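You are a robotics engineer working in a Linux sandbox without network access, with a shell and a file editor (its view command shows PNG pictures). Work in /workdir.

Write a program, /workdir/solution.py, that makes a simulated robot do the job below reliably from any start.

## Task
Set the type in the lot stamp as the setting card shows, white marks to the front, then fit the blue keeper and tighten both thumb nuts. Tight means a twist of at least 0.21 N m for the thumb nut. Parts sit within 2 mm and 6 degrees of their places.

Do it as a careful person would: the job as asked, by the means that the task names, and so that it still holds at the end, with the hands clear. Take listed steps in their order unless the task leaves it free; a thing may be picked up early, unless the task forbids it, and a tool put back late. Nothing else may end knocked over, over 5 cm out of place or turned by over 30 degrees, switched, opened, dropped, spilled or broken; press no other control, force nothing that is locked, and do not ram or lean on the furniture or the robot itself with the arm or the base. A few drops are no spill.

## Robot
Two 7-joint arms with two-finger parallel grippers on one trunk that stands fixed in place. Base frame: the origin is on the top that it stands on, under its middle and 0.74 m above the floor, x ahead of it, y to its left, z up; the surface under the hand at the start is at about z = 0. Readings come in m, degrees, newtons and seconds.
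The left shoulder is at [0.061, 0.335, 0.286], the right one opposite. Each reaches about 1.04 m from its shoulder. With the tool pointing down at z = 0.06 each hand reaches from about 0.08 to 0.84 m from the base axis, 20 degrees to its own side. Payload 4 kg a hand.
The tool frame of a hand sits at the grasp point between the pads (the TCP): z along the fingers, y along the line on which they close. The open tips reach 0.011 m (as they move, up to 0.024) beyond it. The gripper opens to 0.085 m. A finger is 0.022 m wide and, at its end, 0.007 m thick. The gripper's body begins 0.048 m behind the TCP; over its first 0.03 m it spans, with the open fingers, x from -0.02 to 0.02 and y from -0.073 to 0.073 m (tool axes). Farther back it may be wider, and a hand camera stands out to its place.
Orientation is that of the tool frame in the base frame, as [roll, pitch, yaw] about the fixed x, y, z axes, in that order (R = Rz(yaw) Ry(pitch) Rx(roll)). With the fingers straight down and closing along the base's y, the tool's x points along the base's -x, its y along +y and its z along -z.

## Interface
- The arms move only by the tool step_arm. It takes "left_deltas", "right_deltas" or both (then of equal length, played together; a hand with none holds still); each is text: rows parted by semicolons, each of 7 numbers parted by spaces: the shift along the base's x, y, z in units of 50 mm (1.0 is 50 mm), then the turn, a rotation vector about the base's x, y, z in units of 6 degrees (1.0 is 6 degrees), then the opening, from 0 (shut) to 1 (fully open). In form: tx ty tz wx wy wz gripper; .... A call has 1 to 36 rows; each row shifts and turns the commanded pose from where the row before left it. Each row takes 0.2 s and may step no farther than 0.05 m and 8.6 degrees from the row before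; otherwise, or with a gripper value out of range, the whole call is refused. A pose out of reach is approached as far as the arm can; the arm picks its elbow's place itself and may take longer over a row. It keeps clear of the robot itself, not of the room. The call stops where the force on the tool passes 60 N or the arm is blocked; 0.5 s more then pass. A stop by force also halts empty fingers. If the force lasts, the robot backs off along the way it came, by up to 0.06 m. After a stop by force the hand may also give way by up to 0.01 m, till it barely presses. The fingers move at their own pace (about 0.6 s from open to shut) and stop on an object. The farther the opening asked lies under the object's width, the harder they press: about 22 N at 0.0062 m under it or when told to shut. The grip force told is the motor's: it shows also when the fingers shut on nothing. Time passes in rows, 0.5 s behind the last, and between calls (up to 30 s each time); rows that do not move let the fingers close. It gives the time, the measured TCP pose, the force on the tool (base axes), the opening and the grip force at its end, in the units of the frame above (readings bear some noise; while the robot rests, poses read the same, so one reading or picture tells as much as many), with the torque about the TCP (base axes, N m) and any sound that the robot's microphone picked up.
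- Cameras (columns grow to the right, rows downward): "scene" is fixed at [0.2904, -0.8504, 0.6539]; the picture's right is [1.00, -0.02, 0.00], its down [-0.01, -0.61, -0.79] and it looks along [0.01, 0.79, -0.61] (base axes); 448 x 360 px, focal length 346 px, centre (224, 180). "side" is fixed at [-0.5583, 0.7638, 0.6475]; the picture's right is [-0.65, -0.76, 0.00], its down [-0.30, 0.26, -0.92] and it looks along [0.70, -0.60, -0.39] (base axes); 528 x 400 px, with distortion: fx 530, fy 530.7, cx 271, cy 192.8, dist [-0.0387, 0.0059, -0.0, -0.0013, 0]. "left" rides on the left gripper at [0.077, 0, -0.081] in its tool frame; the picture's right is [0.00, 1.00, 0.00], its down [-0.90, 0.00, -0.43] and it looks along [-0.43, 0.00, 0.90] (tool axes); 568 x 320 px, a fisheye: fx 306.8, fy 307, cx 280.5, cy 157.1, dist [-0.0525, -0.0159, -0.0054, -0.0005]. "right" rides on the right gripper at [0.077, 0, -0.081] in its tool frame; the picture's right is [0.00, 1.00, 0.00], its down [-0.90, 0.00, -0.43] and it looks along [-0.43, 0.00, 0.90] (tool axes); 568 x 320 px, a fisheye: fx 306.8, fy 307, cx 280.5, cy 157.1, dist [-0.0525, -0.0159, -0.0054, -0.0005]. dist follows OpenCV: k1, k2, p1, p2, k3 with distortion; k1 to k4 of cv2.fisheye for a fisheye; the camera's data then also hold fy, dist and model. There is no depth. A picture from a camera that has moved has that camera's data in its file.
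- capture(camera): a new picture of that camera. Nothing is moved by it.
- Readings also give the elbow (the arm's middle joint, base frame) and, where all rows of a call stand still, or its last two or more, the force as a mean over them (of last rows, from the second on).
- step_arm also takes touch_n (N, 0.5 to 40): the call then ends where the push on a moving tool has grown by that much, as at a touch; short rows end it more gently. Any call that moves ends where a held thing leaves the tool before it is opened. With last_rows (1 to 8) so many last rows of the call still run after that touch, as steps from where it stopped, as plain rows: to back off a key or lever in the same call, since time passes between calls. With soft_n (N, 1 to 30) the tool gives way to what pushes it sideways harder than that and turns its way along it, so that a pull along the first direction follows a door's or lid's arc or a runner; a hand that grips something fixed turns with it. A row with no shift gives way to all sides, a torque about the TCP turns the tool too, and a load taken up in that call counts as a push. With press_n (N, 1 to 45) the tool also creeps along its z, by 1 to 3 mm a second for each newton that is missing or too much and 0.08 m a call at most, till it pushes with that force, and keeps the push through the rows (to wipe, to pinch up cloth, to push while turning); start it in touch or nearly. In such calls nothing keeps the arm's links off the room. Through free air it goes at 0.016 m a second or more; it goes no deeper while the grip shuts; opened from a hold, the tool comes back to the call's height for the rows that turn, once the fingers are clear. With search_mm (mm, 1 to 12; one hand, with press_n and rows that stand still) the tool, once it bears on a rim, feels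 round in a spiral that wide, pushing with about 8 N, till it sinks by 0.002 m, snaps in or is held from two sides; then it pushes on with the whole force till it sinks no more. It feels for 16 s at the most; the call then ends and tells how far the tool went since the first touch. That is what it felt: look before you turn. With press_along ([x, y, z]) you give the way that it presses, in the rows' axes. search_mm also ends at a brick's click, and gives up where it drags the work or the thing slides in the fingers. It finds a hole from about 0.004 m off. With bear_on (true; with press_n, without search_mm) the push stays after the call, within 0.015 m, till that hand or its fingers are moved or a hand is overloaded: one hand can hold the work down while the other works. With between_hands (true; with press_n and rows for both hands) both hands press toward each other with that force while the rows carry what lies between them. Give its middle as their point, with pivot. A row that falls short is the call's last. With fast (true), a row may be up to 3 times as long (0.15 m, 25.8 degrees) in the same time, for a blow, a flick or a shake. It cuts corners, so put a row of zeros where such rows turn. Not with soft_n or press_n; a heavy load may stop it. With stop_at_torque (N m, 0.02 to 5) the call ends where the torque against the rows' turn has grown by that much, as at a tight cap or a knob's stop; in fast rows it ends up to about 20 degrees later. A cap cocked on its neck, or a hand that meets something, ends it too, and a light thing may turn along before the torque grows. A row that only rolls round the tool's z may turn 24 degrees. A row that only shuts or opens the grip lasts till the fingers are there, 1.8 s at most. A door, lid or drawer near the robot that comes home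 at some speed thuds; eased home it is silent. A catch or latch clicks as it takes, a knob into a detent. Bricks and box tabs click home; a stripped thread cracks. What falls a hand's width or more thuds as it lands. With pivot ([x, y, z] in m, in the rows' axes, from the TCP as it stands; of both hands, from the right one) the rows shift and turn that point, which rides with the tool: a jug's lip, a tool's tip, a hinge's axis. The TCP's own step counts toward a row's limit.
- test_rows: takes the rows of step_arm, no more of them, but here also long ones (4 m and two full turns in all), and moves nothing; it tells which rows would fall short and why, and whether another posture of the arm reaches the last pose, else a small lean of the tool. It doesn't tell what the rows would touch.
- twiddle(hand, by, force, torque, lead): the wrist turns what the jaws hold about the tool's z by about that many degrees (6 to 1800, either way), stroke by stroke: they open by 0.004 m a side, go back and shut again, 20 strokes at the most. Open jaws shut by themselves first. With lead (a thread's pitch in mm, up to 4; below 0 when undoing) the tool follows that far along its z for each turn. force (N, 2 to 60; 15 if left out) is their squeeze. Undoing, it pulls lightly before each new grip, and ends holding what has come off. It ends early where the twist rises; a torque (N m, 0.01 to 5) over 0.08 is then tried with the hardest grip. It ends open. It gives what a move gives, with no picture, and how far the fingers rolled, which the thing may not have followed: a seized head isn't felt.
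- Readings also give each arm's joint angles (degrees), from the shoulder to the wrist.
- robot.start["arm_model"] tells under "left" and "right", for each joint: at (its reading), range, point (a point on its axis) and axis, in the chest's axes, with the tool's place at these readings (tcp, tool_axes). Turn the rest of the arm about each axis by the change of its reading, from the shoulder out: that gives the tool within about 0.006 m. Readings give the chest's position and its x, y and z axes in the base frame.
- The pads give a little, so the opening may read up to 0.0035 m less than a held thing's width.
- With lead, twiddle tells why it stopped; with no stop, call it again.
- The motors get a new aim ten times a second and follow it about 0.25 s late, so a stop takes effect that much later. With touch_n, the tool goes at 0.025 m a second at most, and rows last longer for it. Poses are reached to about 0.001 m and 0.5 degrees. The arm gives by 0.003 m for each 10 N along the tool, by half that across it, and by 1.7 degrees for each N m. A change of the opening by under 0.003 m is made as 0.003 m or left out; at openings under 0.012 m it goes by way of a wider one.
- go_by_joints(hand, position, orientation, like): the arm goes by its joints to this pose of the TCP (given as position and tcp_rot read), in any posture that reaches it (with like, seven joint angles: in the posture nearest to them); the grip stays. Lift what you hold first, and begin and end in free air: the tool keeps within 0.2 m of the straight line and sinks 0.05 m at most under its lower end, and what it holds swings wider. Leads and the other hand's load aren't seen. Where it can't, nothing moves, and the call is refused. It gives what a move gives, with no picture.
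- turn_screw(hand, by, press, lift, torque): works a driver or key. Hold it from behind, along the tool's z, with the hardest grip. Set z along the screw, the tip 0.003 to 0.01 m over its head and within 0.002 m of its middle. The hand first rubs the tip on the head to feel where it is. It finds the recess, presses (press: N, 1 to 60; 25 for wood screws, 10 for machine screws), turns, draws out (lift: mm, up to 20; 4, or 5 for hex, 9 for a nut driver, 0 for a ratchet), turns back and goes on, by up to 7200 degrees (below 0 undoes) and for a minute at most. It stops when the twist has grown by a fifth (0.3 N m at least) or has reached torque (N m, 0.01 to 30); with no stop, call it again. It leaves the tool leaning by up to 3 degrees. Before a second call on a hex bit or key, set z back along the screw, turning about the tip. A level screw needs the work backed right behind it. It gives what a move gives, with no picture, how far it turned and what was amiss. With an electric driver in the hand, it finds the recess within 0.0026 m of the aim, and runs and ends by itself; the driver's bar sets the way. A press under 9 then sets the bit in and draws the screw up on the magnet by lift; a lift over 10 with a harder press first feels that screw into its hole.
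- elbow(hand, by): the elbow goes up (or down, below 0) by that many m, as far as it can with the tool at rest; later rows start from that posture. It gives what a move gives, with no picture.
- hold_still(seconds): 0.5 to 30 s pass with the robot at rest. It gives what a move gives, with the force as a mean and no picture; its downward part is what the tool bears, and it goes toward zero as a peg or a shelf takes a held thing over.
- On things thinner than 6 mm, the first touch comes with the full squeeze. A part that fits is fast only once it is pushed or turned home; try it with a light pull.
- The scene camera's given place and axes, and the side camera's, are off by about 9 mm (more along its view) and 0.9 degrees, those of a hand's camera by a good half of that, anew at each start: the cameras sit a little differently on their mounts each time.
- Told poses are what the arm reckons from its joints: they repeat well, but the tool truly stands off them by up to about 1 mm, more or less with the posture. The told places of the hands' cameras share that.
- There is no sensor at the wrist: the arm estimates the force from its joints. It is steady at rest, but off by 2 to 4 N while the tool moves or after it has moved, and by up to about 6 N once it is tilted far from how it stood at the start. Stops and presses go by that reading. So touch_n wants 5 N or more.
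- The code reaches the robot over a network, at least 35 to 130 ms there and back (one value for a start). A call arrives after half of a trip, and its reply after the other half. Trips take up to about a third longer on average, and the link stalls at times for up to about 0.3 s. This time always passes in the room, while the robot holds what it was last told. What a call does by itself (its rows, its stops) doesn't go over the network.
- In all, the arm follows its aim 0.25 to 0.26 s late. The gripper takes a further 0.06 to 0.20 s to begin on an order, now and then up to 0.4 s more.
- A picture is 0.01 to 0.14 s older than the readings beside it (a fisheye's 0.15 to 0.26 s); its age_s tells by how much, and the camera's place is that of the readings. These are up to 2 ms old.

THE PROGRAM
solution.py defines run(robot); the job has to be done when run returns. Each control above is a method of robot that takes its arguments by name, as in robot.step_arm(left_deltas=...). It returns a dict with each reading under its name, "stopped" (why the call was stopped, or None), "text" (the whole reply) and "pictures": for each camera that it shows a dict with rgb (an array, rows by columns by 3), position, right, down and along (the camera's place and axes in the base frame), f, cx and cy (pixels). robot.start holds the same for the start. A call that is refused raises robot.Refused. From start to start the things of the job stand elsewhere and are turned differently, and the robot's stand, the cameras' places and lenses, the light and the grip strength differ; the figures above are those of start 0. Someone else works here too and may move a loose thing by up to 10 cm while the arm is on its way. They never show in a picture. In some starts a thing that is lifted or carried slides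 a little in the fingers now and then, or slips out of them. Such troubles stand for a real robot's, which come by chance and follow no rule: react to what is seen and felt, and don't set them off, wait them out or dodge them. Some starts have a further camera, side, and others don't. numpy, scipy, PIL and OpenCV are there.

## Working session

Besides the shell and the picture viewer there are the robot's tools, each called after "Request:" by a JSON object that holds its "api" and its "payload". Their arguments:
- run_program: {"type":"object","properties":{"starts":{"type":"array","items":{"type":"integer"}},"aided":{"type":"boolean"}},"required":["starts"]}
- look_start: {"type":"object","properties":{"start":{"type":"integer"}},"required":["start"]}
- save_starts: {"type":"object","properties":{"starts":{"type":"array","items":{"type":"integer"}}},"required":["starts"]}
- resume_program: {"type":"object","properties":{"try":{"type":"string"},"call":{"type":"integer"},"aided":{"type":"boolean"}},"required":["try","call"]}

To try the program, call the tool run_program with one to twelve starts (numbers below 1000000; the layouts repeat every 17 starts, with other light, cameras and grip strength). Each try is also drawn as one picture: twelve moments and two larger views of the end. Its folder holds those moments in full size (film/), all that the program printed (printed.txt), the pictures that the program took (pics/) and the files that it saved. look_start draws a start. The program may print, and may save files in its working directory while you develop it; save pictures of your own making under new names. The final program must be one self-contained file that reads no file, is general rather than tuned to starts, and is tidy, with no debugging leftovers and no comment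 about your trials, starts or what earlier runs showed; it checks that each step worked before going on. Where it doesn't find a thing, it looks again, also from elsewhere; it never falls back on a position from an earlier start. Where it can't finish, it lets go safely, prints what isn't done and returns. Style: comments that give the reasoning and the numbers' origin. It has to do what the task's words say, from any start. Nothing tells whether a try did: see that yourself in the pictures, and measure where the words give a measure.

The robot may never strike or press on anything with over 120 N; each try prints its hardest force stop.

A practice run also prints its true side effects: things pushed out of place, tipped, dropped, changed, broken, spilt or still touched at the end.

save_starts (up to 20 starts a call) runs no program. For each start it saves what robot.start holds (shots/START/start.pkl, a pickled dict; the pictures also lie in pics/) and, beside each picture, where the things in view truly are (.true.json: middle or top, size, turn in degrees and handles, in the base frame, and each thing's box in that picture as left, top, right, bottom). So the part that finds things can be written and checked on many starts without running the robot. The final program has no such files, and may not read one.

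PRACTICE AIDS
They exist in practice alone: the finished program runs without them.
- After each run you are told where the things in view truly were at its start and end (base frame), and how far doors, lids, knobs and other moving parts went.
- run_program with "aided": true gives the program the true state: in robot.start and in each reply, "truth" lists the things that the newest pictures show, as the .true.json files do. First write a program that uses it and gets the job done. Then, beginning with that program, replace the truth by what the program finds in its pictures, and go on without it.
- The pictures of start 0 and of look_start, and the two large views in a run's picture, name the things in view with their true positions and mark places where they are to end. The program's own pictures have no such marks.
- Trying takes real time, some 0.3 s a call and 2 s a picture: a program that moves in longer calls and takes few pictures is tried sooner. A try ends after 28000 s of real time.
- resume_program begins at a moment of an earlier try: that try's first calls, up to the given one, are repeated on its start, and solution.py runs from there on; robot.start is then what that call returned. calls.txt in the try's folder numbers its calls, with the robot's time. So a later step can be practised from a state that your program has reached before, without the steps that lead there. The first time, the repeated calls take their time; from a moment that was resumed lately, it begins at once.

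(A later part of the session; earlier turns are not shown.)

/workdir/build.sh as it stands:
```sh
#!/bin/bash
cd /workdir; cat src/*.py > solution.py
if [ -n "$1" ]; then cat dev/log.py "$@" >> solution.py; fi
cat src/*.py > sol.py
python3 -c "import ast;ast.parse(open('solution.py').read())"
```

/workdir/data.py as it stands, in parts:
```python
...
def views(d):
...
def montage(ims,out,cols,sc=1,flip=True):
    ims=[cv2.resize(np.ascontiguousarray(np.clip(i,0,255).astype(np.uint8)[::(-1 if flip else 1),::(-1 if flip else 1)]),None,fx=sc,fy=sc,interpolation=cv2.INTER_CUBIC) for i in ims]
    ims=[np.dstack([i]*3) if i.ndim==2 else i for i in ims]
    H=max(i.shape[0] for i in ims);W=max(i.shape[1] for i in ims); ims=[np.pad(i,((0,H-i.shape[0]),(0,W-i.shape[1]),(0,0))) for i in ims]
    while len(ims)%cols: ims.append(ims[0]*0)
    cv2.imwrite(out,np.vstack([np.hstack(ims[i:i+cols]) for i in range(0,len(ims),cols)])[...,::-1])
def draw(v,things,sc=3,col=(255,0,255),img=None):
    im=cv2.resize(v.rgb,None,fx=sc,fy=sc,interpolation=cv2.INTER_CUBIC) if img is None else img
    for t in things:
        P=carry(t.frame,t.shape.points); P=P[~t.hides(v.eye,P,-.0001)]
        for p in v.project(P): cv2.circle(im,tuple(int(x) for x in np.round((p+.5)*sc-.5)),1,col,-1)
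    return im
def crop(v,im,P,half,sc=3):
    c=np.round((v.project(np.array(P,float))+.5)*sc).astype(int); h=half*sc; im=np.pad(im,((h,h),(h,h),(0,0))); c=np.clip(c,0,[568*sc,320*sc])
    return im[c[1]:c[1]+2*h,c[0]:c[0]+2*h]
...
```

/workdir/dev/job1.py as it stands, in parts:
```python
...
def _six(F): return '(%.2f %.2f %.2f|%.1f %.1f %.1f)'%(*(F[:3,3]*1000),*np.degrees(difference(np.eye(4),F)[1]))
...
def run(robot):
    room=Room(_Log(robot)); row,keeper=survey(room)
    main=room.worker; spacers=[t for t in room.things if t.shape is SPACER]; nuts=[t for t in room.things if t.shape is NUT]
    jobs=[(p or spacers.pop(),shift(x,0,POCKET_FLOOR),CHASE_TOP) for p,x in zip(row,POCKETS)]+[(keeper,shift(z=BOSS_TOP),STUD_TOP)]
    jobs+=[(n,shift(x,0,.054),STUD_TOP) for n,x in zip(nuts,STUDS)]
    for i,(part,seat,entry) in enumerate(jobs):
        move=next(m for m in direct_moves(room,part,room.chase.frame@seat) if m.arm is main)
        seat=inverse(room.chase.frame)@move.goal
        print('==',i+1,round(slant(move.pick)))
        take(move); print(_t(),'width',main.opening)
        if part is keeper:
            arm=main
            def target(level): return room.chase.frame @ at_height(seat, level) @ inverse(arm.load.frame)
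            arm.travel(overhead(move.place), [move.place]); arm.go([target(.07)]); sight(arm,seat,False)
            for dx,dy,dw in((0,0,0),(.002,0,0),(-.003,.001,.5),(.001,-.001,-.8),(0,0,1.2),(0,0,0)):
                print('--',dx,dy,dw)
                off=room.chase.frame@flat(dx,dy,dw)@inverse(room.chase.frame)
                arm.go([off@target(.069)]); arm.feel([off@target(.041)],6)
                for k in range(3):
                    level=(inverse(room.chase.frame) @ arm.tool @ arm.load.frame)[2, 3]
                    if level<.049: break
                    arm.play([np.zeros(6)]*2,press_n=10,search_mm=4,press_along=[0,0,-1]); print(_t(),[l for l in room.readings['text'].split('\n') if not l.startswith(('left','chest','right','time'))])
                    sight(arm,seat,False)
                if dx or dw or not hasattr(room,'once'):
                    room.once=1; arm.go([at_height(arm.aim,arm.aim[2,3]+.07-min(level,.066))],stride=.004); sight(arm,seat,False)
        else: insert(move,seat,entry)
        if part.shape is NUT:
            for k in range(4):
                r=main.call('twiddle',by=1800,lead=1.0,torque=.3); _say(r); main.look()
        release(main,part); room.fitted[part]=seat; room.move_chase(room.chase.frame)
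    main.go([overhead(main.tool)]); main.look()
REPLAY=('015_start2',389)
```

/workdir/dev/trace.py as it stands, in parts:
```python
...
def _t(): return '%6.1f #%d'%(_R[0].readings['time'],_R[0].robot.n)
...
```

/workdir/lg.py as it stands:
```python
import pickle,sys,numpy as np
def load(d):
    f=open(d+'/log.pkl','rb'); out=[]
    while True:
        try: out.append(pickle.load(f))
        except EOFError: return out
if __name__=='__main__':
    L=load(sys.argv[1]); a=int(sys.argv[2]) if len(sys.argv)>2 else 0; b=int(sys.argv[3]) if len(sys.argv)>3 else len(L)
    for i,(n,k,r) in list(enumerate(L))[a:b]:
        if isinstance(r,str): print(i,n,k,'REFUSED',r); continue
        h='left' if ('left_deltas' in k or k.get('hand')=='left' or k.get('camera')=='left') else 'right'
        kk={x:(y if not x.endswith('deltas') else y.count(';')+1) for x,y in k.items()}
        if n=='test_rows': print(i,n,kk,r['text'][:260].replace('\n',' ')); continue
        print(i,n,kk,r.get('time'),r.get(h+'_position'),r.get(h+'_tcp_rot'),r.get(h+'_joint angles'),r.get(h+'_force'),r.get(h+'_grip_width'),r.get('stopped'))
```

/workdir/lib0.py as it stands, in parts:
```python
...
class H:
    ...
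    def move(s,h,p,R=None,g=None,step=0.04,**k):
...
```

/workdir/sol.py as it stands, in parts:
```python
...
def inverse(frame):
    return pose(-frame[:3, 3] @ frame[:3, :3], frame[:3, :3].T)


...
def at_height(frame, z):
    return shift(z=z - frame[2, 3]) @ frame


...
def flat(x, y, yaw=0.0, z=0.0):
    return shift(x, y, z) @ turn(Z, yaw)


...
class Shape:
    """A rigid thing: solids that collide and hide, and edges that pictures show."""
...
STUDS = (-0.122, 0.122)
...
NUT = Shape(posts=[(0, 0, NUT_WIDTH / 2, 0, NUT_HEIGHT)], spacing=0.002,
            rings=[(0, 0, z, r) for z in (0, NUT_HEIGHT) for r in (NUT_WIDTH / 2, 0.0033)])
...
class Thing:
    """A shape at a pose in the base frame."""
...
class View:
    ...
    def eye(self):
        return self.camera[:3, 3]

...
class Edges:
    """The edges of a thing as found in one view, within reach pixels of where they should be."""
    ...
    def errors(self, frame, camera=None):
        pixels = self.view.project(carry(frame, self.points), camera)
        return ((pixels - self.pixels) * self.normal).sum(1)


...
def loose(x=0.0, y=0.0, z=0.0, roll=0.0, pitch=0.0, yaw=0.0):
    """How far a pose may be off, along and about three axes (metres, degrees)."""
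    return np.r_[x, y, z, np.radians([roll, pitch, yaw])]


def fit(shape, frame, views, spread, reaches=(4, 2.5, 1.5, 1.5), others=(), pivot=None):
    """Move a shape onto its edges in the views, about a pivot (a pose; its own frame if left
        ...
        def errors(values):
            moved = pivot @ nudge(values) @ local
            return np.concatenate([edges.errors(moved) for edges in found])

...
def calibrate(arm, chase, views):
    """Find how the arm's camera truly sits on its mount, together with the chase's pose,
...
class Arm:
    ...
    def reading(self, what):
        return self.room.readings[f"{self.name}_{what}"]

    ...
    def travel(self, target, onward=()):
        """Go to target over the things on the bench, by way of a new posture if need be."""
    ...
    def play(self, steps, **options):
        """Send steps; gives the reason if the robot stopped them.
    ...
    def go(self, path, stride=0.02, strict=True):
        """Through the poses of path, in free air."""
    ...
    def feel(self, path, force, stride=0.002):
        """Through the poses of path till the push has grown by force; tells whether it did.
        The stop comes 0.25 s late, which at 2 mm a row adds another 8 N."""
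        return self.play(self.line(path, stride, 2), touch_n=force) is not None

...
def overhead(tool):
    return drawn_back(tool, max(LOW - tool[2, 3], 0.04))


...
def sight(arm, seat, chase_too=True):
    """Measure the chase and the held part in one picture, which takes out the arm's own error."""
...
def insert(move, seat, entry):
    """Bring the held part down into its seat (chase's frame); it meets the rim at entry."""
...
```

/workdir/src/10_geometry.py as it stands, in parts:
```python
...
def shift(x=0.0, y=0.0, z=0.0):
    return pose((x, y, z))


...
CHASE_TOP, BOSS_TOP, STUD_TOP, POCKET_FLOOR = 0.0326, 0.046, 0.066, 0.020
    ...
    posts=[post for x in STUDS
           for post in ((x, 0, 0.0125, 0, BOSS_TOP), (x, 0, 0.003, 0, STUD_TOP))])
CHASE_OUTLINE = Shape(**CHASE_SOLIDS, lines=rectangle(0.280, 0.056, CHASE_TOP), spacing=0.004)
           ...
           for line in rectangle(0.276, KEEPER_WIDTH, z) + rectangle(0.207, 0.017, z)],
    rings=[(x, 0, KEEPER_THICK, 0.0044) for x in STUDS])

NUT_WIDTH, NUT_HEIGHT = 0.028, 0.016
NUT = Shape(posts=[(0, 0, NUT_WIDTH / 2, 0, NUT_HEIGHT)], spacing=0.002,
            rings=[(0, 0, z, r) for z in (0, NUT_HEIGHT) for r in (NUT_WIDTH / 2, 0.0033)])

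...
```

Request:
{"api": "resume_program", "payload": {"try": "015_start2", "call": 389}}

```text
start 2: the program crashed; ended at 629 s after 28 calls; force stops 0; side effects: ls keeper is still touched; picture: runs/017_start2/film.png
truly, at the start (base frame, m): letter p type middle [0.405, -0.288, 0.027], turned -90.0 degrees; figure seven type middle [0.405, 0.354, 0.027], turned -90.0 degrees; brass spacer middle [0.341, -0.463, 0.017], turned 83.0 degrees; figure two type middle [0.295, 0.312, 0.027], turned -90.0 degrees; figure five type middle [0.295, 0.186, 0.027], turned -90.0 degrees; figure four type middle [0.295, 0.228, 0.027], turned -90.0 degrees; figure three type middle [0.295, 0.27, 0.027], turned -90.0 degrees; brass spacer middle [0.484, -0.338, 0.017], turned 83.0 degrees; letter g type middle [0.405, 0.228, 0.027], turned -90.0 degrees; letter r type middle [0.405, -0.33, 0.027], turned -90.0 degrees; letter k type middle [0.405, -0.246, 0.027], turned -90.0 degrees; figure one type middle [0.295, 0.354, 0.027], turned -90.0 degrees; keeper plate middle [0.166, 0.009, 0.004], turned 84.0 degrees; thumb nut middle [0.278, -0.147, 0.008], turned -53.0 degrees; thumb nut middle [0.329, -0.236, 0.008], turned -44.0 degrees; setting card middle [0.563, 0.087, 0.133], turned -95.0 degrees
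truly, at the end (base frame, m): letter p type middle [0.375, -0.123, 0.039], turned -90.0 degrees; figure seven type middle [0.375, -0.107, 0.039], turned -90.0 degrees; brass spacer middle [0.375, -0.09, 0.037], turned -90.0 degrees; figure two type middle [0.375, -0.073, 0.039], turned -90.0 degrees; figure five type middle [0.375, -0.056, 0.039], turned -90.0 degrees; figure four type middle [0.375, -0.039, 0.039], turned -90.0 degrees; figure three type middle [0.375, -0.021, 0.039], turned -90.0 degrees; brass spacer middle [0.375, -0.005, 0.037], turned -90.0 degrees; letter g type middle [0.375, 0.013, 0.039], turned -89.0 degrees; letter r type middle [0.375, 0.03, 0.039], turned -90.0 degrees; letter k type middle [0.375, 0.047, 0.039], turned -90.0 degrees; figure one type middle [0.375, 0.064, 0.039], turned -90.0 degrees; keeper plate middle [0.381, -0.027, 0.078], turned -89.0 degrees; thumb nut middle [0.278, -0.147, 0.008], turned -53.0 degrees; thumb nut middle [0.329, -0.236, 0.008], turned -44.0 degrees; type chase middle [0.375, -0.03, 0.033], turned -90.0 degrees
]
 490.0 #338 sight 0.91 0.90 (0.24 -0.52 16.41|0.1 0.1 -0.1) load (-2.57 0.14 -38.98|0.0 0.4 -0.1) F [-1.0, 2.4, -3.0]
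 494.3 #341 sight 0.00 0.86 (-0.09 0.17 0.01|0.1 0.2 -0.1) load (-2.59 0.03 -38.98|0.0 0.5 -0.1) F [-0.7, 3.0, -0.4]
== 11 16
 502.4 #347 confirm 0.82 (-384.6 30.1 8.0|-0.4 0.0)
 507.4 #351 confirm 0.98 (-385.2 30.2 8.0|-0.2 0.0)
 512.0 #354 width 0.0201
 519.4 #358 sight 0.94 0.97 (-1.43 -1.12 64.23|-0.2 0.1 0.4) load (0.88 0.13 -42.54|0.0 -15.7 0.1) F [0.1, 2.2, -1.4]
 522.6 #361 sight 0.90 0.81 (1.09 -0.32 16.24|-0.0 -0.3 -0.0) load (0.85 0.20 -42.54|0.0 -15.6 0.2) F [0.3, 4.2, -3.1]
 526.9 #364 sight 0.00 0.87 (-0.54 0.12 -0.90|0.1 0.1 0.2) load (0.91 0.09 -42.54|0.0 -15.6 0.3) F [0.5, 6.5, -1.2]
== 12 0
 533.4 #370 confirm 0.79 (258.3 30.1 8.0|0.8 0.0)
 538.4 #374 confirm 0.83 (258.9 29.9 8.0|0.5 0.0)
 542.8 #377 width 0.0201
 547.4 #381 sight 0.97 0.67 (0.41 0.11 66.11|0.1 0.3 -0.1) load (-2.27 0.17 -38.79|0.0 0.2 -0.0) F [-0.2, 1.3, -1.7]
 550.7 #384 sight 0.78 0.63 (-0.30 0.31 15.81|0.1 0.1 -0.2) load (-2.35 0.31 -38.80|0.0 0.1 -0.0) F [0.2, 1.5, -1.3]
 554.8 #387 sight 0.00 0.97 (-0.01 -0.10 0.21|0.1 0.1 -0.2) load (-2.72 0.29 -38.79|0.0 0.2 -0.0) F [-0.4, -1.1, 1.2]
== 13 0
 577.7 #393 confirm 0.88 (-39.4 -208.6 0.0|173.4 0.0)
 582.2 #397 confirm 0.84 (-39.5 -209.0 0.0|173.5 0.0)
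 587.0 #400 width 0.044
 596.0 #405 sight 0.00 0.75 (0.11 0.24 24.70|-0.2 0.2 0.1) load (-0.10 0.10 -23.00|0.0 0.1 -0.0) F [1.8, 3.0, -6.1]
-- 0 0 0
 603.4 #410 sight 0.00 0.76 (0.41 -0.13 23.50|-0.1 0.3 -0.1) load (-0.14 0.08 -23.00|-0.0 0.3 -0.1) F [0.4, 3.1, -6.0]
-- 0.002 0 0
 624.6 #413 ['the right tool went since the first touch: [0.0007, 0.001, -0.0002]']
 625.8 #415 sight 0.00 0.98 (-0.72 1.02 0.30|-0.4 0.2 -0.1) load (-0.23 0.16 -23.00|-0.0 0.6 -0.1) F [-8.7, -4.5, 6.1]
Traceback (most recent call last):
  File "solution.py", line 1696, in run
    room.once=1; arm.go([at_height(arm.aim,arm.aim[2,3]+.07-min(level,.066))],stride=.004); sight(arm,seat,False)
                 ~~~~~~^^^^^^^^^^^^^^^^^^^^^^^^^^^^^^^^^^^^^^^^^^^^^^^^^^^^^^^^^^^^^^^^^^^
  File "solution.py", line 1010, in go
    raise Trouble(f"the {self.name} arm did not arrive: {stopped or 'it fell short'}")
<run_path>.Trouble: the right arm did not arrive: it fell short
```

```bash
cd /workdir && cat > lg2.py <<'E'
import lg,sys,numpy as np
L=[x for x in lg.load('runs/'+sys.argv[1]) if not isinstance(x[2],str)]
for i,(n,k,r) in list(enumerate(L))[int(sys.argv[2]):int(sys.argv[3]) if len(sys.argv)>3 else None]:
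    if n in('capture','test_rows','hold_still'): continue
    h='left' if ('left_deltas' in k or k.get('hand')=='left') else 'right'
    o={x:y for x,y in k.items() if not x.endswith('deltas') and x not in('hand','like','orientation')}
    if n=='step_arm':
        R=np.array([x.split() for x in k[h+'_deltas'].split(';')],float); o['n']=len(R); o['d']=(R[:,:3].sum(0)*50).round(1).tolist()
    print(i,n[:7],o,r['time'],r[h+'_position'],r[h+'_tcp_rot'],r[h+'_force'],r[h+'_grip_width'],(r['stopped'] or '')[:90],[l for l in r['text'].split('\n') if not l.startswith(('left_','chest','right_','time','stop','right joints','left joints'))] or '')
E
python3 lg2.py 017_start2 405
```

```text
406 step_ar {'n': 1, 'd': [-0.1, 0.0, -1.1]} 596.9 [0.3755, -0.0297, 0.0924] [-180.0, -0.4, -90.3] [1.4, 2.9, -5.6] 0.044  
407 step_ar {'touch_n': 6, 'n': 15, 'd': [-0.0, -0.0, -28.1]} 600.5 [0.3755, -0.0296, 0.0697] [179.9, 0.0, -89.9] [1.0, 3.5, -6.0] 0.044 stopped in row 15 (right hand): the force on the tool changed by as much as was asked; the 
408 step_ar {'n': 6, 'd': [0.0, 0.0, 23.3]} 602.2 [0.3754, -0.0301, 0.0929] [180.0, 0.0, -90.0] [0.5, 3.0, -5.7] 0.044  
411 step_ar {'n': 1, 'd': [-0.1, -1.9, -1.0]} 604.3 [0.3755, -0.0313, 0.0916] [-180.0, -0.5, -90.0] [0.4, 2.6, -6.9] 0.044  
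412 step_ar {'touch_n': 6, 'n': 14, 'd': [-0.0, -0.2, -27.9]} 605.8 [0.3754, -0.0302, 0.0873] [-180.0, -0.5, -90.0] [-0.3, 6.0, -5.9] 0.044 stopped in row 5 (right hand): the force on the tool changed by as much as was asked; the  
413 step_ar {'press_n': 10, 'search_mm': 4, 'press_along': [0, 0, -1], 'n': 2, 'd': [0.0, 0.0, 0.0]} 624.6 [0.3765, -0.0291, 0.0693] [179.6, -0.4, -89.9] [-9.0, -4.6, 5.7] 0.044  ['the right tool went since the first touch: [0.0007, 0.001, -0.0002]']
416 step_ar {'n': 6, 'd': [0.0, 0.0, 23.7]} 627.6 [0.3765, -0.0288, 0.086] [179.3, -0.7, -89.9] [-6.2, -1.5, -6.0] 0.044  
417 step_ar {'n': 2, 'd': [0.0, -0.3, 7.0]} 628.6 [0.3809, -0.0265, 0.0974] [-179.8, 0.1, -89.2] [0.0, 3.4, -6.2] 0.044  
```

```bash
cd /workdir
python3 - <<'E'
s=open('/workdir/dev/job0.py').read()
s=s.replace("lead=1.0","lead=1.25").replace("zip(nuts,STUDS)","zip(nuts[::-1],STUDS)")
s=s.replace("        move=next(m","        if i==13: global KEEP\n        move=next(m")
open('/workdir/dev/job1.py','w').write(s+"REPLAY=('015_start2',389)\n")
E
./build.sh dev/trace.py dev/job1.py
```

```text
(no output)
```

Request:
{"api": "resume_program", "payload": {"try": "015_start2", "call": 389}}

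```text
start 2: the program crashed; ended at 611 s after 33 calls; force stops 0; side effects: ls keeper is still touched; picture: runs/018_start2/film.png
truly, at the start (base frame, m): letter p type middle [0.405, -0.288, 0.027], turned -90.0 degrees; figure seven type middle [0.405, 0.354, 0.027], turned -90.0 degrees; brass spacer middle [0.341, -0.463, 0.017], turned 83.0 degrees; figure two type middle [0.295, 0.312, 0.027], turned -90.0 degrees; figure five type middle [0.295, 0.186, 0.027], turned -90.0 degrees; figure four type middle [0.295, 0.228, 0.027], turned -90.0 degrees; figure three type middle [0.295, 0.27, 0.027], turned -90.0 degrees; brass spacer middle [0.484, -0.338, 0.017], turned 83.0 degrees; letter g type middle [0.405, 0.228, 0.027], turned -90.0 degrees; letter r type middle [0.405, -0.33, 0.027], turned -90.0 degrees; letter k type middle [0.405, -0.246, 0.027], turned -90.0 degrees; figure one type middle [0.295, 0.354, 0.027], turned -90.0 degrees; keeper plate middle [0.166, 0.009, 0.004], turned 84.0 degrees; thumb nut middle [0.278, -0.147, 0.008], turned -53.0 degrees; thumb nut middle [0.329, -0.236, 0.008], turned -44.0 degrees; setting card middle [0.563, 0.087, 0.133], turned -95.0 degrees
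truly, at the end (base frame, m): letter p type middle [0.375, -0.123, 0.039], turned -90.0 degrees; figure seven type middle [0.375, -0.107, 0.039], turned -90.0 degrees; brass spacer middle [0.375, -0.09, 0.037], turned -90.0 degrees; figure two type middle [0.375, -0.073, 0.039], turned -90.0 degrees; figure five type middle [0.375, -0.056, 0.039], turned -90.0 degrees; figure four type middle [0.375, -0.039, 0.039], turned -90.0 degrees; figure three type middle [0.375, -0.021, 0.039], turned -90.0 degrees; brass spacer middle [0.375, -0.005, 0.037], turned -90.0 degrees; letter g type middle [0.375, 0.013, 0.039], turned -89.0 degrees; letter r type middle [0.375, 0.03, 0.039], turned -90.0 degrees; letter k type middle [0.375, 0.047, 0.039], turned -90.0 degrees; figure one type middle [0.375, 0.064, 0.039], turned -90.0 degrees; keeper plate middle [0.375, -0.029, 0.068], turned -90.0 degrees; thumb nut middle [0.278, -0.147, 0.008], turned -53.0 degrees; thumb nut middle [0.329, -0.236, 0.008], turned -44.0 degrees; type chase middle [0.375, -0.03, 0.033], turned -90.0 degrees
59 0.03 -38.98|0.0 0.5 -0.1) F [-0.7, 3.0, -0.4]
== 11 16
 502.4 #347 confirm 0.82 (-384.6 30.1 8.0|-0.4 0.0)
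 507.4 #351 confirm 0.98 (-385.2 30.2 8.0|-0.2 0.0)
 512.0 #354 width 0.0201
 519.4 #358 sight 0.94 0.97 (-1.43 -1.12 64.23|-0.2 0.1 0.4) load (0.88 0.13 -42.54|0.0 -15.7 0.1) F [0.1, 2.2, -1.4]
 522.6 #361 sight 0.90 0.81 (1.09 -0.32 16.24|-0.0 -0.3 -0.0) load (0.85 0.20 -42.54|0.0 -15.6 0.2) F [0.3, 4.2, -3.1]
 526.9 #364 sight 0.00 0.87 (-0.54 0.12 -0.90|0.1 0.1 0.2) load (0.91 0.09 -42.54|0.0 -15.6 0.3) F [0.5, 6.5, -1.2]
== 12 0
 533.4 #370 confirm 0.79 (258.3 30.1 8.0|0.8 0.0)
 538.4 #374 confirm 0.83 (258.9 29.9 8.0|0.5 0.0)
 542.8 #377 width 0.0201
 547.4 #381 sight 0.97 0.67 (0.41 0.11 66.11|0.1 0.3 -0.1) load (-2.27 0.17 -38.79|0.0 0.2 -0.0) F [-0.2, 1.3, -1.7]
 550.7 #384 sight 0.78 0.63 (-0.30 0.31 15.81|0.1 0.1 -0.2) load (-2.35 0.31 -38.80|0.0 0.1 -0.0) F [0.2, 1.5, -1.3]
 554.8 #387 sight 0.00 0.97 (-0.01 -0.10 0.21|0.1 0.1 -0.2) load (-2.72 0.29 -38.79|0.0 0.2 -0.0) F [-0.4, -1.1, 1.2]
== 13 0
 576.9 #393 confirm 0.89 (-39.9 -208.8 0.0|173.4 0.0)
 581.4 #397 confirm 0.82 (-39.8 -208.6 0.0|173.5 0.0)
 586.2 #400 width 0.044
 594.2 #404 sight 0.48 0.79 (0.17 -59.07 55.90|-0.3 -0.1 0.3) load (-1.03 0.09 -23.10|0.0 -0.0 0.2) F [-0.1, 4.9, -6.1]
 598.1 #407 sight 0.00 0.74 (0.36 0.30 23.90|-0.2 -0.0 -0.1) load (-1.04 0.11 -23.10|0.0 0.0 0.2) F [1.0, 2.2, -6.1]
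 601.1 #410 sight 0.00 0.77 (1.07 0.55 18.50|-0.2 0.1 -0.3) load (-1.07 0.17 -23.10|0.0 0.3 0.1) F [0.3, 0.0, -7.5]
 603.1 #413 sight 0.00 0.78 (-1.30 -0.29 23.91|0.3 0.3 0.2) load (-1.10 0.13 -23.09|0.0 0.4 0.1) F [0.8, 4.2, -6.1]
 606.2 #416 sight 0.00 0.73 (-0.85 0.44 20.30|0.1 0.3 0.2) load (-1.13 0.14 -23.09|0.0 0.6 0.1) F [-1.9, 4.3, -5.3]
 608.2 #419 sight 0.00 0.78 (0.35 -0.25 22.20|0.1 -0.2 -0.3) load (-1.13 0.14 -23.09|0.0 0.6 0.1) F [-0.8, 3.0, -5.4]
 611.3 #422 sight 0.00 0.80 (1.01 0.52 18.30|-0.3 -0.0 -0.2) load (-1.17 0.17 -23.09|0.0 0.8 0.0) F [1.9, -0.6, -6.1]
Traceback (most recent call last):
  File "solution.py", line 1683, in run
    insert(move,seat,entry)
    ~~~~~~^^^^^^^^^^^^^^^^^
  File "solution.py", line 1594, in insert
    raise Trouble(f"the {part.name} does not go into its place")
<run_path>.Trouble: the keeper does not go into its place
```

```bash
cd /workdir && python3 lg2.py 018_start2 400 | cut -c1-210
```

```text
400 step_ar {'n': 6, 'd': [-0.1, -0.3, 86.9]} 586.2 [0.1667, 0.0107, 0.1253] [179.9, 0.1, 83.3] [-1.3, 0.5, -6.8] 0.044  
402 step_ar {'n': 31, 'd': [148.8, -39.9, -0.1]} 593.1 [0.3162, -0.0291, 0.1246] [179.7, -0.1, -89.8] [0.0, 5.0, -6.2] 0.044  
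405 step_ar {'n': 10, 'd': [59.5, 0.7, -32.8]} 596.9 [0.3756, -0.0293, 0.0926] [179.8, -0.1, -90.2] [0.9, 1.9, -6.1] 0.044  
408 step_ar {'touch_n': 10, 'n': 15, 'd': [-0.1, 0.1, -28.1]} 599.9 [0.3757, -0.03, 0.0875] [179.8, -0.2, -90.3] [0.5, 0.5, -7.7] 0.044 stopped in row 6 (right hand): the force on the tool changed by as much as
411 step_ar {'n': 1, 'd': [-0.6, 1.1, 4.6]} 602.0 [0.3748, -0.0278, 0.0925] [-179.7, -0.1, -89.8] [0.4, 3.4, -5.9] 0.044  
414 step_ar {'touch_n': 10, 'n': 15, 'd': [0.2, -0.5, -28.2]} 605.0 [0.3756, -0.0281, 0.0896] [-179.9, -0.4, -89.8] [-1.2, 3.4, -4.5] 0.044 stopped in row 6 (right hand): the force on the tool changed by as muc
417 step_ar {'n': 1, 'd': [-0.5, -0.7, 2.5]} 607.1 [0.3747, -0.029, 0.0915] [-179.8, -0.8, -90.3] [-0.7, 3.1, -5.2] 0.044  
420 step_ar {'touch_n': 10, 'n': 15, 'd': [0.2, 0.1, -27.7]} 610.1 [0.3757, -0.0298, 0.0874] [179.7, -0.8, -90.1] [1.5, -0.8, -5.5] 0.044 stopped in row 6 (right hand): the force on the tool changed by as much 
```

```bash
cd /workdir && python3 - <<'E'
s=open('/workdir/dev/job0.py').read()
s=s.replace("lead=1.0","lead=1.25").replace("zip(nuts,STUDS)","zip(nuts[::-1],STUDS)")
s=s.replace("        insert(move,seat,entry)\n","""        if part is keeper:
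            arm=main
            def target(level): return room.chase.frame @ at_height(seat, level) @ inverse(arm.load.frame)
            def where(): return inverse(room.chase.frame@seat) @ arm.tool @ arm.load.frame
            arm.travel(overhead(move.place), [move.place]); arm.go([target(.07)]); sight(arm,seat,False)
            for dx,dy,dw in((0,0,0),(1,0,0),(-1,0,0),(2,0,0),(-2,0,0),(0,1,0),(0,-1,0),(0,0,.5),(0,0,-.5),(3,0,.7),(-3,1,-.7),(0,0,0)):
                off=room.chase.frame@flat(dx/1000,dy/1000,dw)@inverse(room.chase.frame)
                arm.go([off@target(.074)]); arm.go([off@target(.071)]); arm.go([off@target(.069)]); a=where(); arm.feel([off@target(.041)],10)
                print('--',dx,dy,dw,_six(a),_six(where()),arm.reading('force'))
                for R in (.0015,.003):
                    if where()[2,3]<.003: break
                    k=np.arange(25); r=R*np.minimum(1,np.minimum(k/8,(24-k)/3)); ang=k*np.pi/4
                    P=np.column_stack([r*np.cos(ang),r*np.sin(ang),0*k,0*k,0*k,np.radians(.4)*r/.0015*np.sin(ang*.6)])
                    arm.play(list(np.diff(P,axis=0))+[np.zeros(6)]*4,press_n=8,press_along=[0,0,-1])
                    print('   ',_t(),R,_six(where()),arm.reading('force'))
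                n+=1
                if n<12:
                    arm.play([np.r_[0,0,.004,0,0,0]]*int((.026-where()[2,3])/.004+1)); 
            sight(arm,seat,False)
        else: insert(move,seat,entry)
""").replace("    for i,(part,seat","    n=0\n    for i,(part,seat")
open('/workdir/dev/job1.py','w').write(s+"REPLAY=('015_start2',389)\n")
E
./build.sh dev/trace.py dev/job1.py
```

```text
(no output)
```

Request:
{"api": "resume_program", "payload": {"try": "015_start2", "call": 389}}

```text
start 2: the program crashed; ended at 723 s after 91 calls; force stops 0; side effects: none; picture: runs/019_start2/film.png
truly, at the start (base frame, m): letter p type middle [0.405, -0.288, 0.027], turned -90.0 degrees; figure seven type middle [0.405, 0.354, 0.027], turned -90.0 degrees; brass spacer middle [0.341, -0.463, 0.017], turned 83.0 degrees; figure two type middle [0.295, 0.312, 0.027], turned -90.0 degrees; figure five type middle [0.295, 0.186, 0.027], turned -90.0 degrees; figure four type middle [0.295, 0.228, 0.027], turned -90.0 degrees; figure three type middle [0.295, 0.27, 0.027], turned -90.0 degrees; brass spacer middle [0.484, -0.338, 0.017], turned 83.0 degrees; letter g type middle [0.405, 0.228, 0.027], turned -90.0 degrees; letter r type middle [0.405, -0.33, 0.027], turned -90.0 degrees; letter k type middle [0.405, -0.246, 0.027], turned -90.0 degrees; figure one type middle [0.295, 0.354, 0.027], turned -90.0 degrees; keeper plate middle [0.166, 0.009, 0.004], turned 84.0 degrees; thumb nut middle [0.278, -0.147, 0.008], turned -53.0 degrees; thumb nut middle [0.329, -0.236, 0.008], turned -44.0 degrees; setting card middle [0.563, 0.087, 0.133], turned -95.0 degrees
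truly, at the end (base frame, m): letter p type middle [0.375, -0.123, 0.039], turned -90.0 degrees; figure seven type middle [0.375, -0.107, 0.039], turned -90.0 degrees; brass spacer middle [0.375, -0.09, 0.037], turned -90.0 degrees; figure two type middle [0.375, -0.073, 0.039], turned -90.0 degrees; figure five type middle [0.375, -0.056, 0.039], turned -90.0 degrees; figure four type middle [0.375, -0.039, 0.039], turned -90.0 degrees; figure three type middle [0.375, -0.021, 0.039], turned -90.0 degrees; brass spacer middle [0.375, -0.005, 0.037], turned -90.0 degrees; letter g type middle [0.375, 0.013, 0.039], turned -89.0 degrees; letter r type middle [0.375, 0.03, 0.039], turned -90.0 degrees; letter k type middle [0.375, 0.047, 0.039], turned -90.0 degrees; figure one type middle [0.375, 0.064, 0.039], turned -90.0 degrees; keeper plate middle [0.375, -0.03, 0.05], turned -90.0 degrees; thumb nut middle [0.278, -0.147, 0.008], turned -53.0 degrees; thumb nut middle [0.329, -0.236, 0.008], turned -44.0 degrees; type chase middle [0.375, -0.03, 0.033], turned -90.0 degrees
 -208.7 0.0|173.5 0.0)
 587.1 #400 width 0.044
 596.1 #405 sight 0.00 0.74 (-0.25 0.25 24.20|-0.2 0.3 -0.3) load (-0.50 0.11 -23.00|0.0 0.3 -0.1) F [1.8, 2.2, -5.6]
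-- 0 0 0 (-0.05 -0.01 23.00|-0.1 -0.2 -0.3) (-0.87 0.03 0.30|0.0 0.1 -0.2) [0.9, 3.0, -5.6]
-- 1 0 0 (0.87 0.29 22.70|-0.1 -0.0 0.3) (0.43 0.19 0.80|-0.1 0.1 -0.1) [0.1, 2.8, -5.9]
-- -1 0 0 (-1.07 0.09 23.80|-0.1 0.1 0.1) (-0.67 0.23 0.60|0.0 0.1 0.0) [-1.3, 3.5, -4.8]
-- 2 0 0 (2.53 0.29 23.10|-0.1 0.1 0.1) (0.55 0.01 0.40|0.2 0.3 -0.2) [0.1, 4.8, -5.0]
-- -2 0 0 (-2.09 -0.13 23.00|-0.4 -0.1 -0.2) (-1.47 0.31 19.30|-0.3 0.1 -0.2) [-0.1, 1.4, -3.2]
     638.4 #430 0.0015 (-1.05 0.13 0.40|0.0 -0.2 -0.2) [-0.1, -0.8, 2.3]
-- 0 1 0 (0.55 1.13 23.30|0.0 -0.2 0.4) (-0.37 0.93 0.51|-0.0 0.6 -0.1) [0.4, 1.7, -5.7]
-- 0 -1 0 (-0.07 -0.87 23.50|0.0 0.1 -0.2) (-0.19 -0.43 0.70|0.1 0.4 -0.2) [3.7, 2.3, -6.6]
-- 0 0 0.5 (0.00 -0.03 22.90|0.1 -0.1 0.3) (-0.05 0.29 0.60|-0.1 0.3 0.2) [0.6, 1.3, -4.1]
-- 0 0 -0.5 (0.11 -0.25 23.30|-0.2 -0.1 -0.3) (-0.31 0.13 0.60|0.0 0.2 -0.4) [0.6, 2.6, -5.4]
-- 3 0 0.7 (2.98 0.22 23.30|-0.0 0.2 0.6) (3.18 -0.08 20.60|-0.0 0.2 0.6) [0.8, 1.9, -5.6]
     682.5 #456 0.0015 (0.45 0.43 0.50|-0.0 0.3 0.2) [1.4, 6.6, 1.8]
-- -3 1 -0.7 (-2.85 1.36 22.60|0.3 0.3 -0.7) (-2.87 1.10 20.40|-0.1 0.6 -0.6) [0.2, 2.0, -5.2]
     694.6 #462 0.0015 (-0.73 -0.02 7.60|0.1 -0.0 -0.5) [-0.4, 0.0, -4.1]
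     700.8 #463 0.003 (-0.99 0.10 0.60|-0.1 -0.1 -0.5) [-1.9, -3.3, 4.2]
-- 0 0 0 (0.27 0.29 23.40|-0.1 -0.0 0.1) (0.33 -0.01 0.80|-0.1 0.1 -0.1) [0.5, 2.3, -6.2]
 710.0 #470 sight 0.00 0.90 (0.02 0.24 1.00|-0.1 0.4 0.1) load (-0.60 0.16 -22.99|-0.0 0.6 0.1) F [0.4, 3.0, -5.9]
== 14 0
 718.6 #476 confirm 0.70 (117.4 -97.8 0.0|87.2 0.0)
 722.9 #480 confirm TROUBLE the  is not in its place
Traceback (most recent call last):
  File "solution.py", line 1682, in run
    take(move); print(_t(),'width',main.opening)
    ~~~~^^^^^^
  File "solution.py", line 1543, in take
    confirm(room, part, arm.look(), (3, 2, 1.5))
    ~~~~~~~^^^^^^^^^^^^^^^^^^^^^^^^^^^^^^^^^^^^^
  File "solution.py", line 1640, in g
    try: r=f(*a,**k)
           ~^^^^^^^^
  File "solution.py", line 1526, in confirm
    raise Trouble(f"the {part.name} is not in its place")
<run_path>.Trouble: the  is not in its place
```

```bash
cd /workdir && cat > t5.py <<'E'
import lg,numpy as np,data,sys
from sol import *
room,V=data.views('runs/019_start2'); a=room.arms[1]
C=flat(.375,-.03,-90)
F,s=calibrate(a,C,[v for v in V if v.arm is a and 5<v.call<38]); a.mount_doubt=.0012
W=[v for v in V if v.call>472]
N=Thing(NUT,F@flat(.1174,-.0972,87))
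ims=[]
for v in W:
    ims+=[data.crop(v,cv2.resize(v.rgb,None,fx=5,fy=5,interpolation=cv2.INTER_CUBIC),N.middle,70,5),data.crop(v,data.draw(v,[N],5),N.middle,70,5)]
data.montage(ims,'m.png',2,.9)
E
python3 t5.py
```

```text
(no output)
```

View /workdir/m.png

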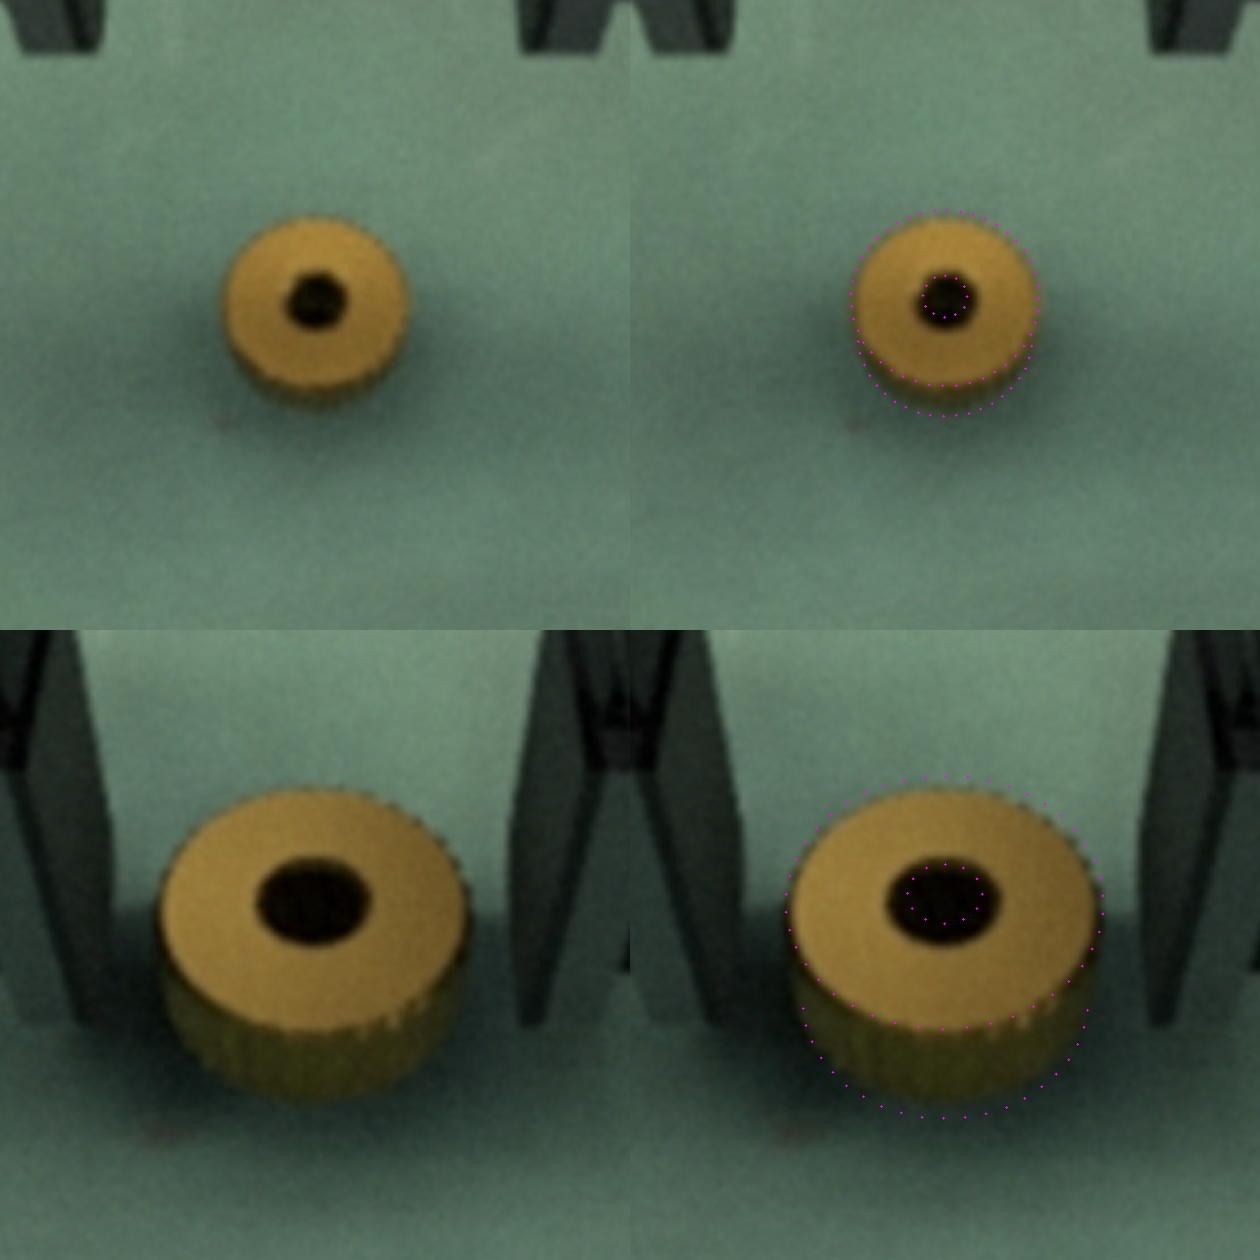

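```bash
cd /workdir && cat > t6.py <<'E'
import lg,numpy as np,data,sys
from sol import *
sets=[]
for d,c,p in(('019_start2',472,(.278,-.147)),('016_start2',441,(.345,-.294))):
    room,V=data.views('runs/'+d); a=room.arms[1]
    F,s=calibrate(a,flat(.375,-.03,-90),[v for v in V if v.arm is a and 5<v.call<38]); a.mount_doubt=.0012
    sets.append(([v for v in V if v.call>c],flat(*p)))
def cost(top,r1,r2,r3,z3):
    sh=Shape(posts=[(0,0,max(r3,r1),z3,top)],rings=[(0,0,top,r1),(0,0,top,r2),(0,0,z3,r3)],spacing=.001); c=[];S=[]
    for W,N in sets:
        for v in W:
            G,s=fit(sh,N,[v],loose(.002,.002),(4,2.5,1.5)); E=Edges(v,sh,G,1.5); c.append((np.minimum(abs(E.errors(G)),1).sum()+E.expected-len(E.points))/E.expected); S.append(round(s,2))
    return np.mean(c),S
x=np.array([.016,.0133,.0049,.0138,.002])
for it in range(3):
    for k in range(5):
        o=[x+np.eye(5)[k]*d for d in(-.0005,-.0002,0,.0002,.0005)]; x=min(o,key=lambda y:cost(*y)[0])
    print((x*1000).round(2),cost(*x))
E
python3 t6.py
```

```text
[15.5 13.3  4.9 13.3  2. ] (np.float64(0.4260317814576878), [np.float64(0.93), np.float64(0.88), np.float64(0.8), np.float64(0.84)])
[15.5 13.5  4.9 12.8  1.5] (np.float64(0.41634986752453207), [np.float64(0.94), np.float64(0.99), np.float64(0.81), np.float64(0.83)])
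[15.  13.3  4.9 12.3  1. ] (np.float64(0.40457686385821906), [np.float64(0.96), np.float64(0.99), np.float64(0.7), np.float64(0.83)])
```

```bash
cd /workdir && python3 - <<'E'
p='/workdir/src/10_geometry.py'; s=open(p).read()
s=s.replace("for r in (NUT_WIDTH / 2, 0.0033)])","for r in (0.0134, 0.0049)])")
s=s.replace("(x, 0, 0.003, 0, STUD_TOP)","(x, 0, 0.004, 0, STUD_TOP)").replace("KEEPER_THICK, 0.0044)","KEEPER_THICK, 0.0052)")
open(p,'w').write(s)
s=open('/workdir/dev/job0.py').read()
s=s.replace("lead=1.0","lead=1.25").replace("zip(nuts,STUDS)","zip(nuts[::-1],STUDS)")
s=s.replace("        insert(move,seat,entry)\n","""        arm=main
        def target(level): return room.chase.frame @ at_height(seat, level) @ inverse(arm.load.frame)
        def where(): return inverse(room.chase.frame@seat) @ arm.tool @ arm.load.frame
        if i>=12:
            arm.travel(overhead(move.place), [move.place]); sight(arm,seat,False); arm.go([target(.07)]); sight(arm,seat,False)
            arm.feel([target(.041)],10); sight(arm,seat,False)
            if part is keeper and where()[2,3]>.003:
                    R=.0015;k=np.arange(25); r=R*np.minimum(1,np.minimum(k/8,(24-k)/3)); ang=k*np.pi/4
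                    P=np.column_stack([r*np.cos(ang),r*np.sin(ang),0*k,0*k,0*k,np.radians(.4)*r/.0015*np.sin(ang*.6)])
                    arm.play(list(np.diff(P,axis=0))+[np.zeros(6)]*4,press_n=8,press_along=[0,0,-1])
        else: insert(move,seat,entry)
""").replace("jobs+=[(n,shift(x,0,.054),STUD_TOP) for n,x in zip(nuts[::-1],STUDS)]","jobs+=[(nuts[1],shift(-.122,0,.054),STUD_TOP)]").replace("range(4)","range(3)")
open('/workdir/dev/job1.py','w').write(s+"REPLAY=('015_start2',389)\n")
E
./build.sh dev/trace.py dev/job1.py
```

```text
(no output)
```

Request:
{"api": "resume_program", "payload": {"try": "015_start2", "call": 389}}

```text
start 2: the program crashed; ended at 558 s after 0 calls; force stops 0; side effects: none; picture: runs/020_start2/film.png
truly, at the start (base frame, m): letter p type middle [0.405, -0.288, 0.027], turned -90.0 degrees; figure seven type middle [0.405, 0.354, 0.027], turned -90.0 degrees; brass spacer middle [0.341, -0.463, 0.017], turned 83.0 degrees; figure two type middle [0.295, 0.312, 0.027], turned -90.0 degrees; figure five type middle [0.295, 0.186, 0.027], turned -90.0 degrees; figure four type middle [0.295, 0.228, 0.027], turned -90.0 degrees; figure three type middle [0.295, 0.27, 0.027], turned -90.0 degrees; brass spacer middle [0.484, -0.338, 0.017], turned 83.0 degrees; letter g type middle [0.405, 0.228, 0.027], turned -90.0 degrees; letter r type middle [0.405, -0.33, 0.027], turned -90.0 degrees; letter k type middle [0.405, -0.246, 0.027], turned -90.0 degrees; figure one type middle [0.295, 0.354, 0.027], turned -90.0 degrees; keeper plate middle [0.166, 0.009, 0.004], turned 84.0 degrees; thumb nut middle [0.278, -0.147, 0.008], turned -53.0 degrees; thumb nut middle [0.329, -0.236, 0.008], turned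 -44.0 degrees; setting card middle [0.563, 0.087, 0.133], turned -95.0 degrees
truly, at the end (base frame, m): letter p type middle [0.375, -0.123, 0.039], turned -90.0 degrees; figure seven type middle [0.375, -0.107, 0.039], turned -90.0 degrees; brass spacer middle [0.375, -0.09, 0.037], turned -90.0 degrees; figure two type middle [0.375, -0.073, 0.039], turned -90.0 degrees; figure five type middle [0.375, -0.056, 0.039], turned -90.0 degrees; figure four type middle [0.375, -0.039, 0.039], turned -90.0 degrees; figure three type middle [0.375, -0.021, 0.039], turned -90.0 degrees; brass spacer middle [0.375, -0.005, 0.037], turned -90.0 degrees; letter g type middle [0.375, 0.013, 0.039], turned -89.0 degrees; letter r type middle [0.375, 0.03, 0.039], turned -90.0 degrees; letter k type middle [0.375, 0.047, 0.039], turned -90.0 degrees; figure one type middle [0.375, 0.064, 0.039], turned -90.0 degrees; keeper plate middle [0.166, 0.009, 0.004], turned 84.0 degrees; thumb nut middle [0.278, -0.147, 0.008], turned -53.0 degrees; thumb nut middle [0.329, -0.236, 0.008], turned -44.0 degrees; type chase middle [0.375, -0.03, 0.033], turned -90.0 degrees
   3.9 #5 find_chase (array([ 0.376, -0.024]), -90)
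  11.4 #11 look_down [0.   0.12 0.  ]
  16.0 #15 look_down [-0.25 -0.08  0.  ]
  20.1 #19 look_down [ 0.  -0.2  0. ]
  24.6 #23 look_down [ 0.3  -0.08  0.  ]
  49.3 #37 calibrate right n=7 sup 0.91 [-1.   3.6  0.8]
  61.3 #42 find_keeper (-39.2 -208.7 -0.0|173.7 0.0)
  90.7 #68 scores [0.85 0.91 0.83 0.91 0.89 0.86 0.9  0.87 0.92 0.91] margins [0.05 0.17 0.1  0.17 0.23 0.16 0.22 0.23 0.2  0.06]
 116.1 #79 recognise NUT n=2 0.98 (206.3 -45.4 -0.0|86.1 0.0)
Traceback (most recent call last):
  File "solution.py", line 1673, in run
    room=Room(_Log(robot)); row,keeper=survey(room)
                                       ~~~~~~^^^^^^
  File "solution.py", line 1640, in g
    try: r=f(*a,**k)
           ~^^^^^^^^
  File "solution.py", line 1349, in survey
    find_brass(room, row.count(None), len(STUDS))
    ~~~~~~~~~~^^^^^^^^^^^^^^^^^^^^^^^^^^^^^^^^^^^
  File "solution.py", line 1325, in find_brass
    return search(room, "the spacers and the thumb nuts", finder)
  File "solution.py", line 1120, in search
    found = finder(room.overview) if room.overview else None
            ~~~~~~^^^^^^^^^^^^^^^
  File "solution.py", line 1321, in finder
    thing, _ = study(room, (SPACER, NUT), places[0], BRASS)
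               ~~~~~^^^^^^^^^^^^^^^^^^^^^^^^^^^^^^^^^^^^^^^
  File "solution.py", line 1294, in study
    view = observe(room, point, distance, (side,), (0, 15, -15, 35))
  File "solution.py", line 1105, in observe
    arm.travel(tool)
    ~~~~~~~~~~^^^^^^
  File "solution.py", line 887, in travel
    self.go(way, stride=0.025 if self.load else 0.045)
    ~~~~~~~^^^^^^^^^^^^^^^^^^^^^^^^^^^^^^^^^^^^^^^^^^^
  File "solution.py", line 1005, in go
    stopped = self.play(self.line(way, stride))
  File "solution.py", line 983, in play
    stopped = self.room.note(self.robot.step_arm(**self.text(batch), **options))["stopped"]
                             ~~~~~~~~~~~~~~~~~~~^^^^^^^^^^^^^^^^^^^^^^^^^^^^^^^
  File "solution.py", line 1622, in call
    n,k,r=s.old.pop(0); assert n==name,('replay',s.n,n,name)
                               ^^^^^^^
AssertionError: ('replay', 81, 'hold_still', 'step_arm')
```

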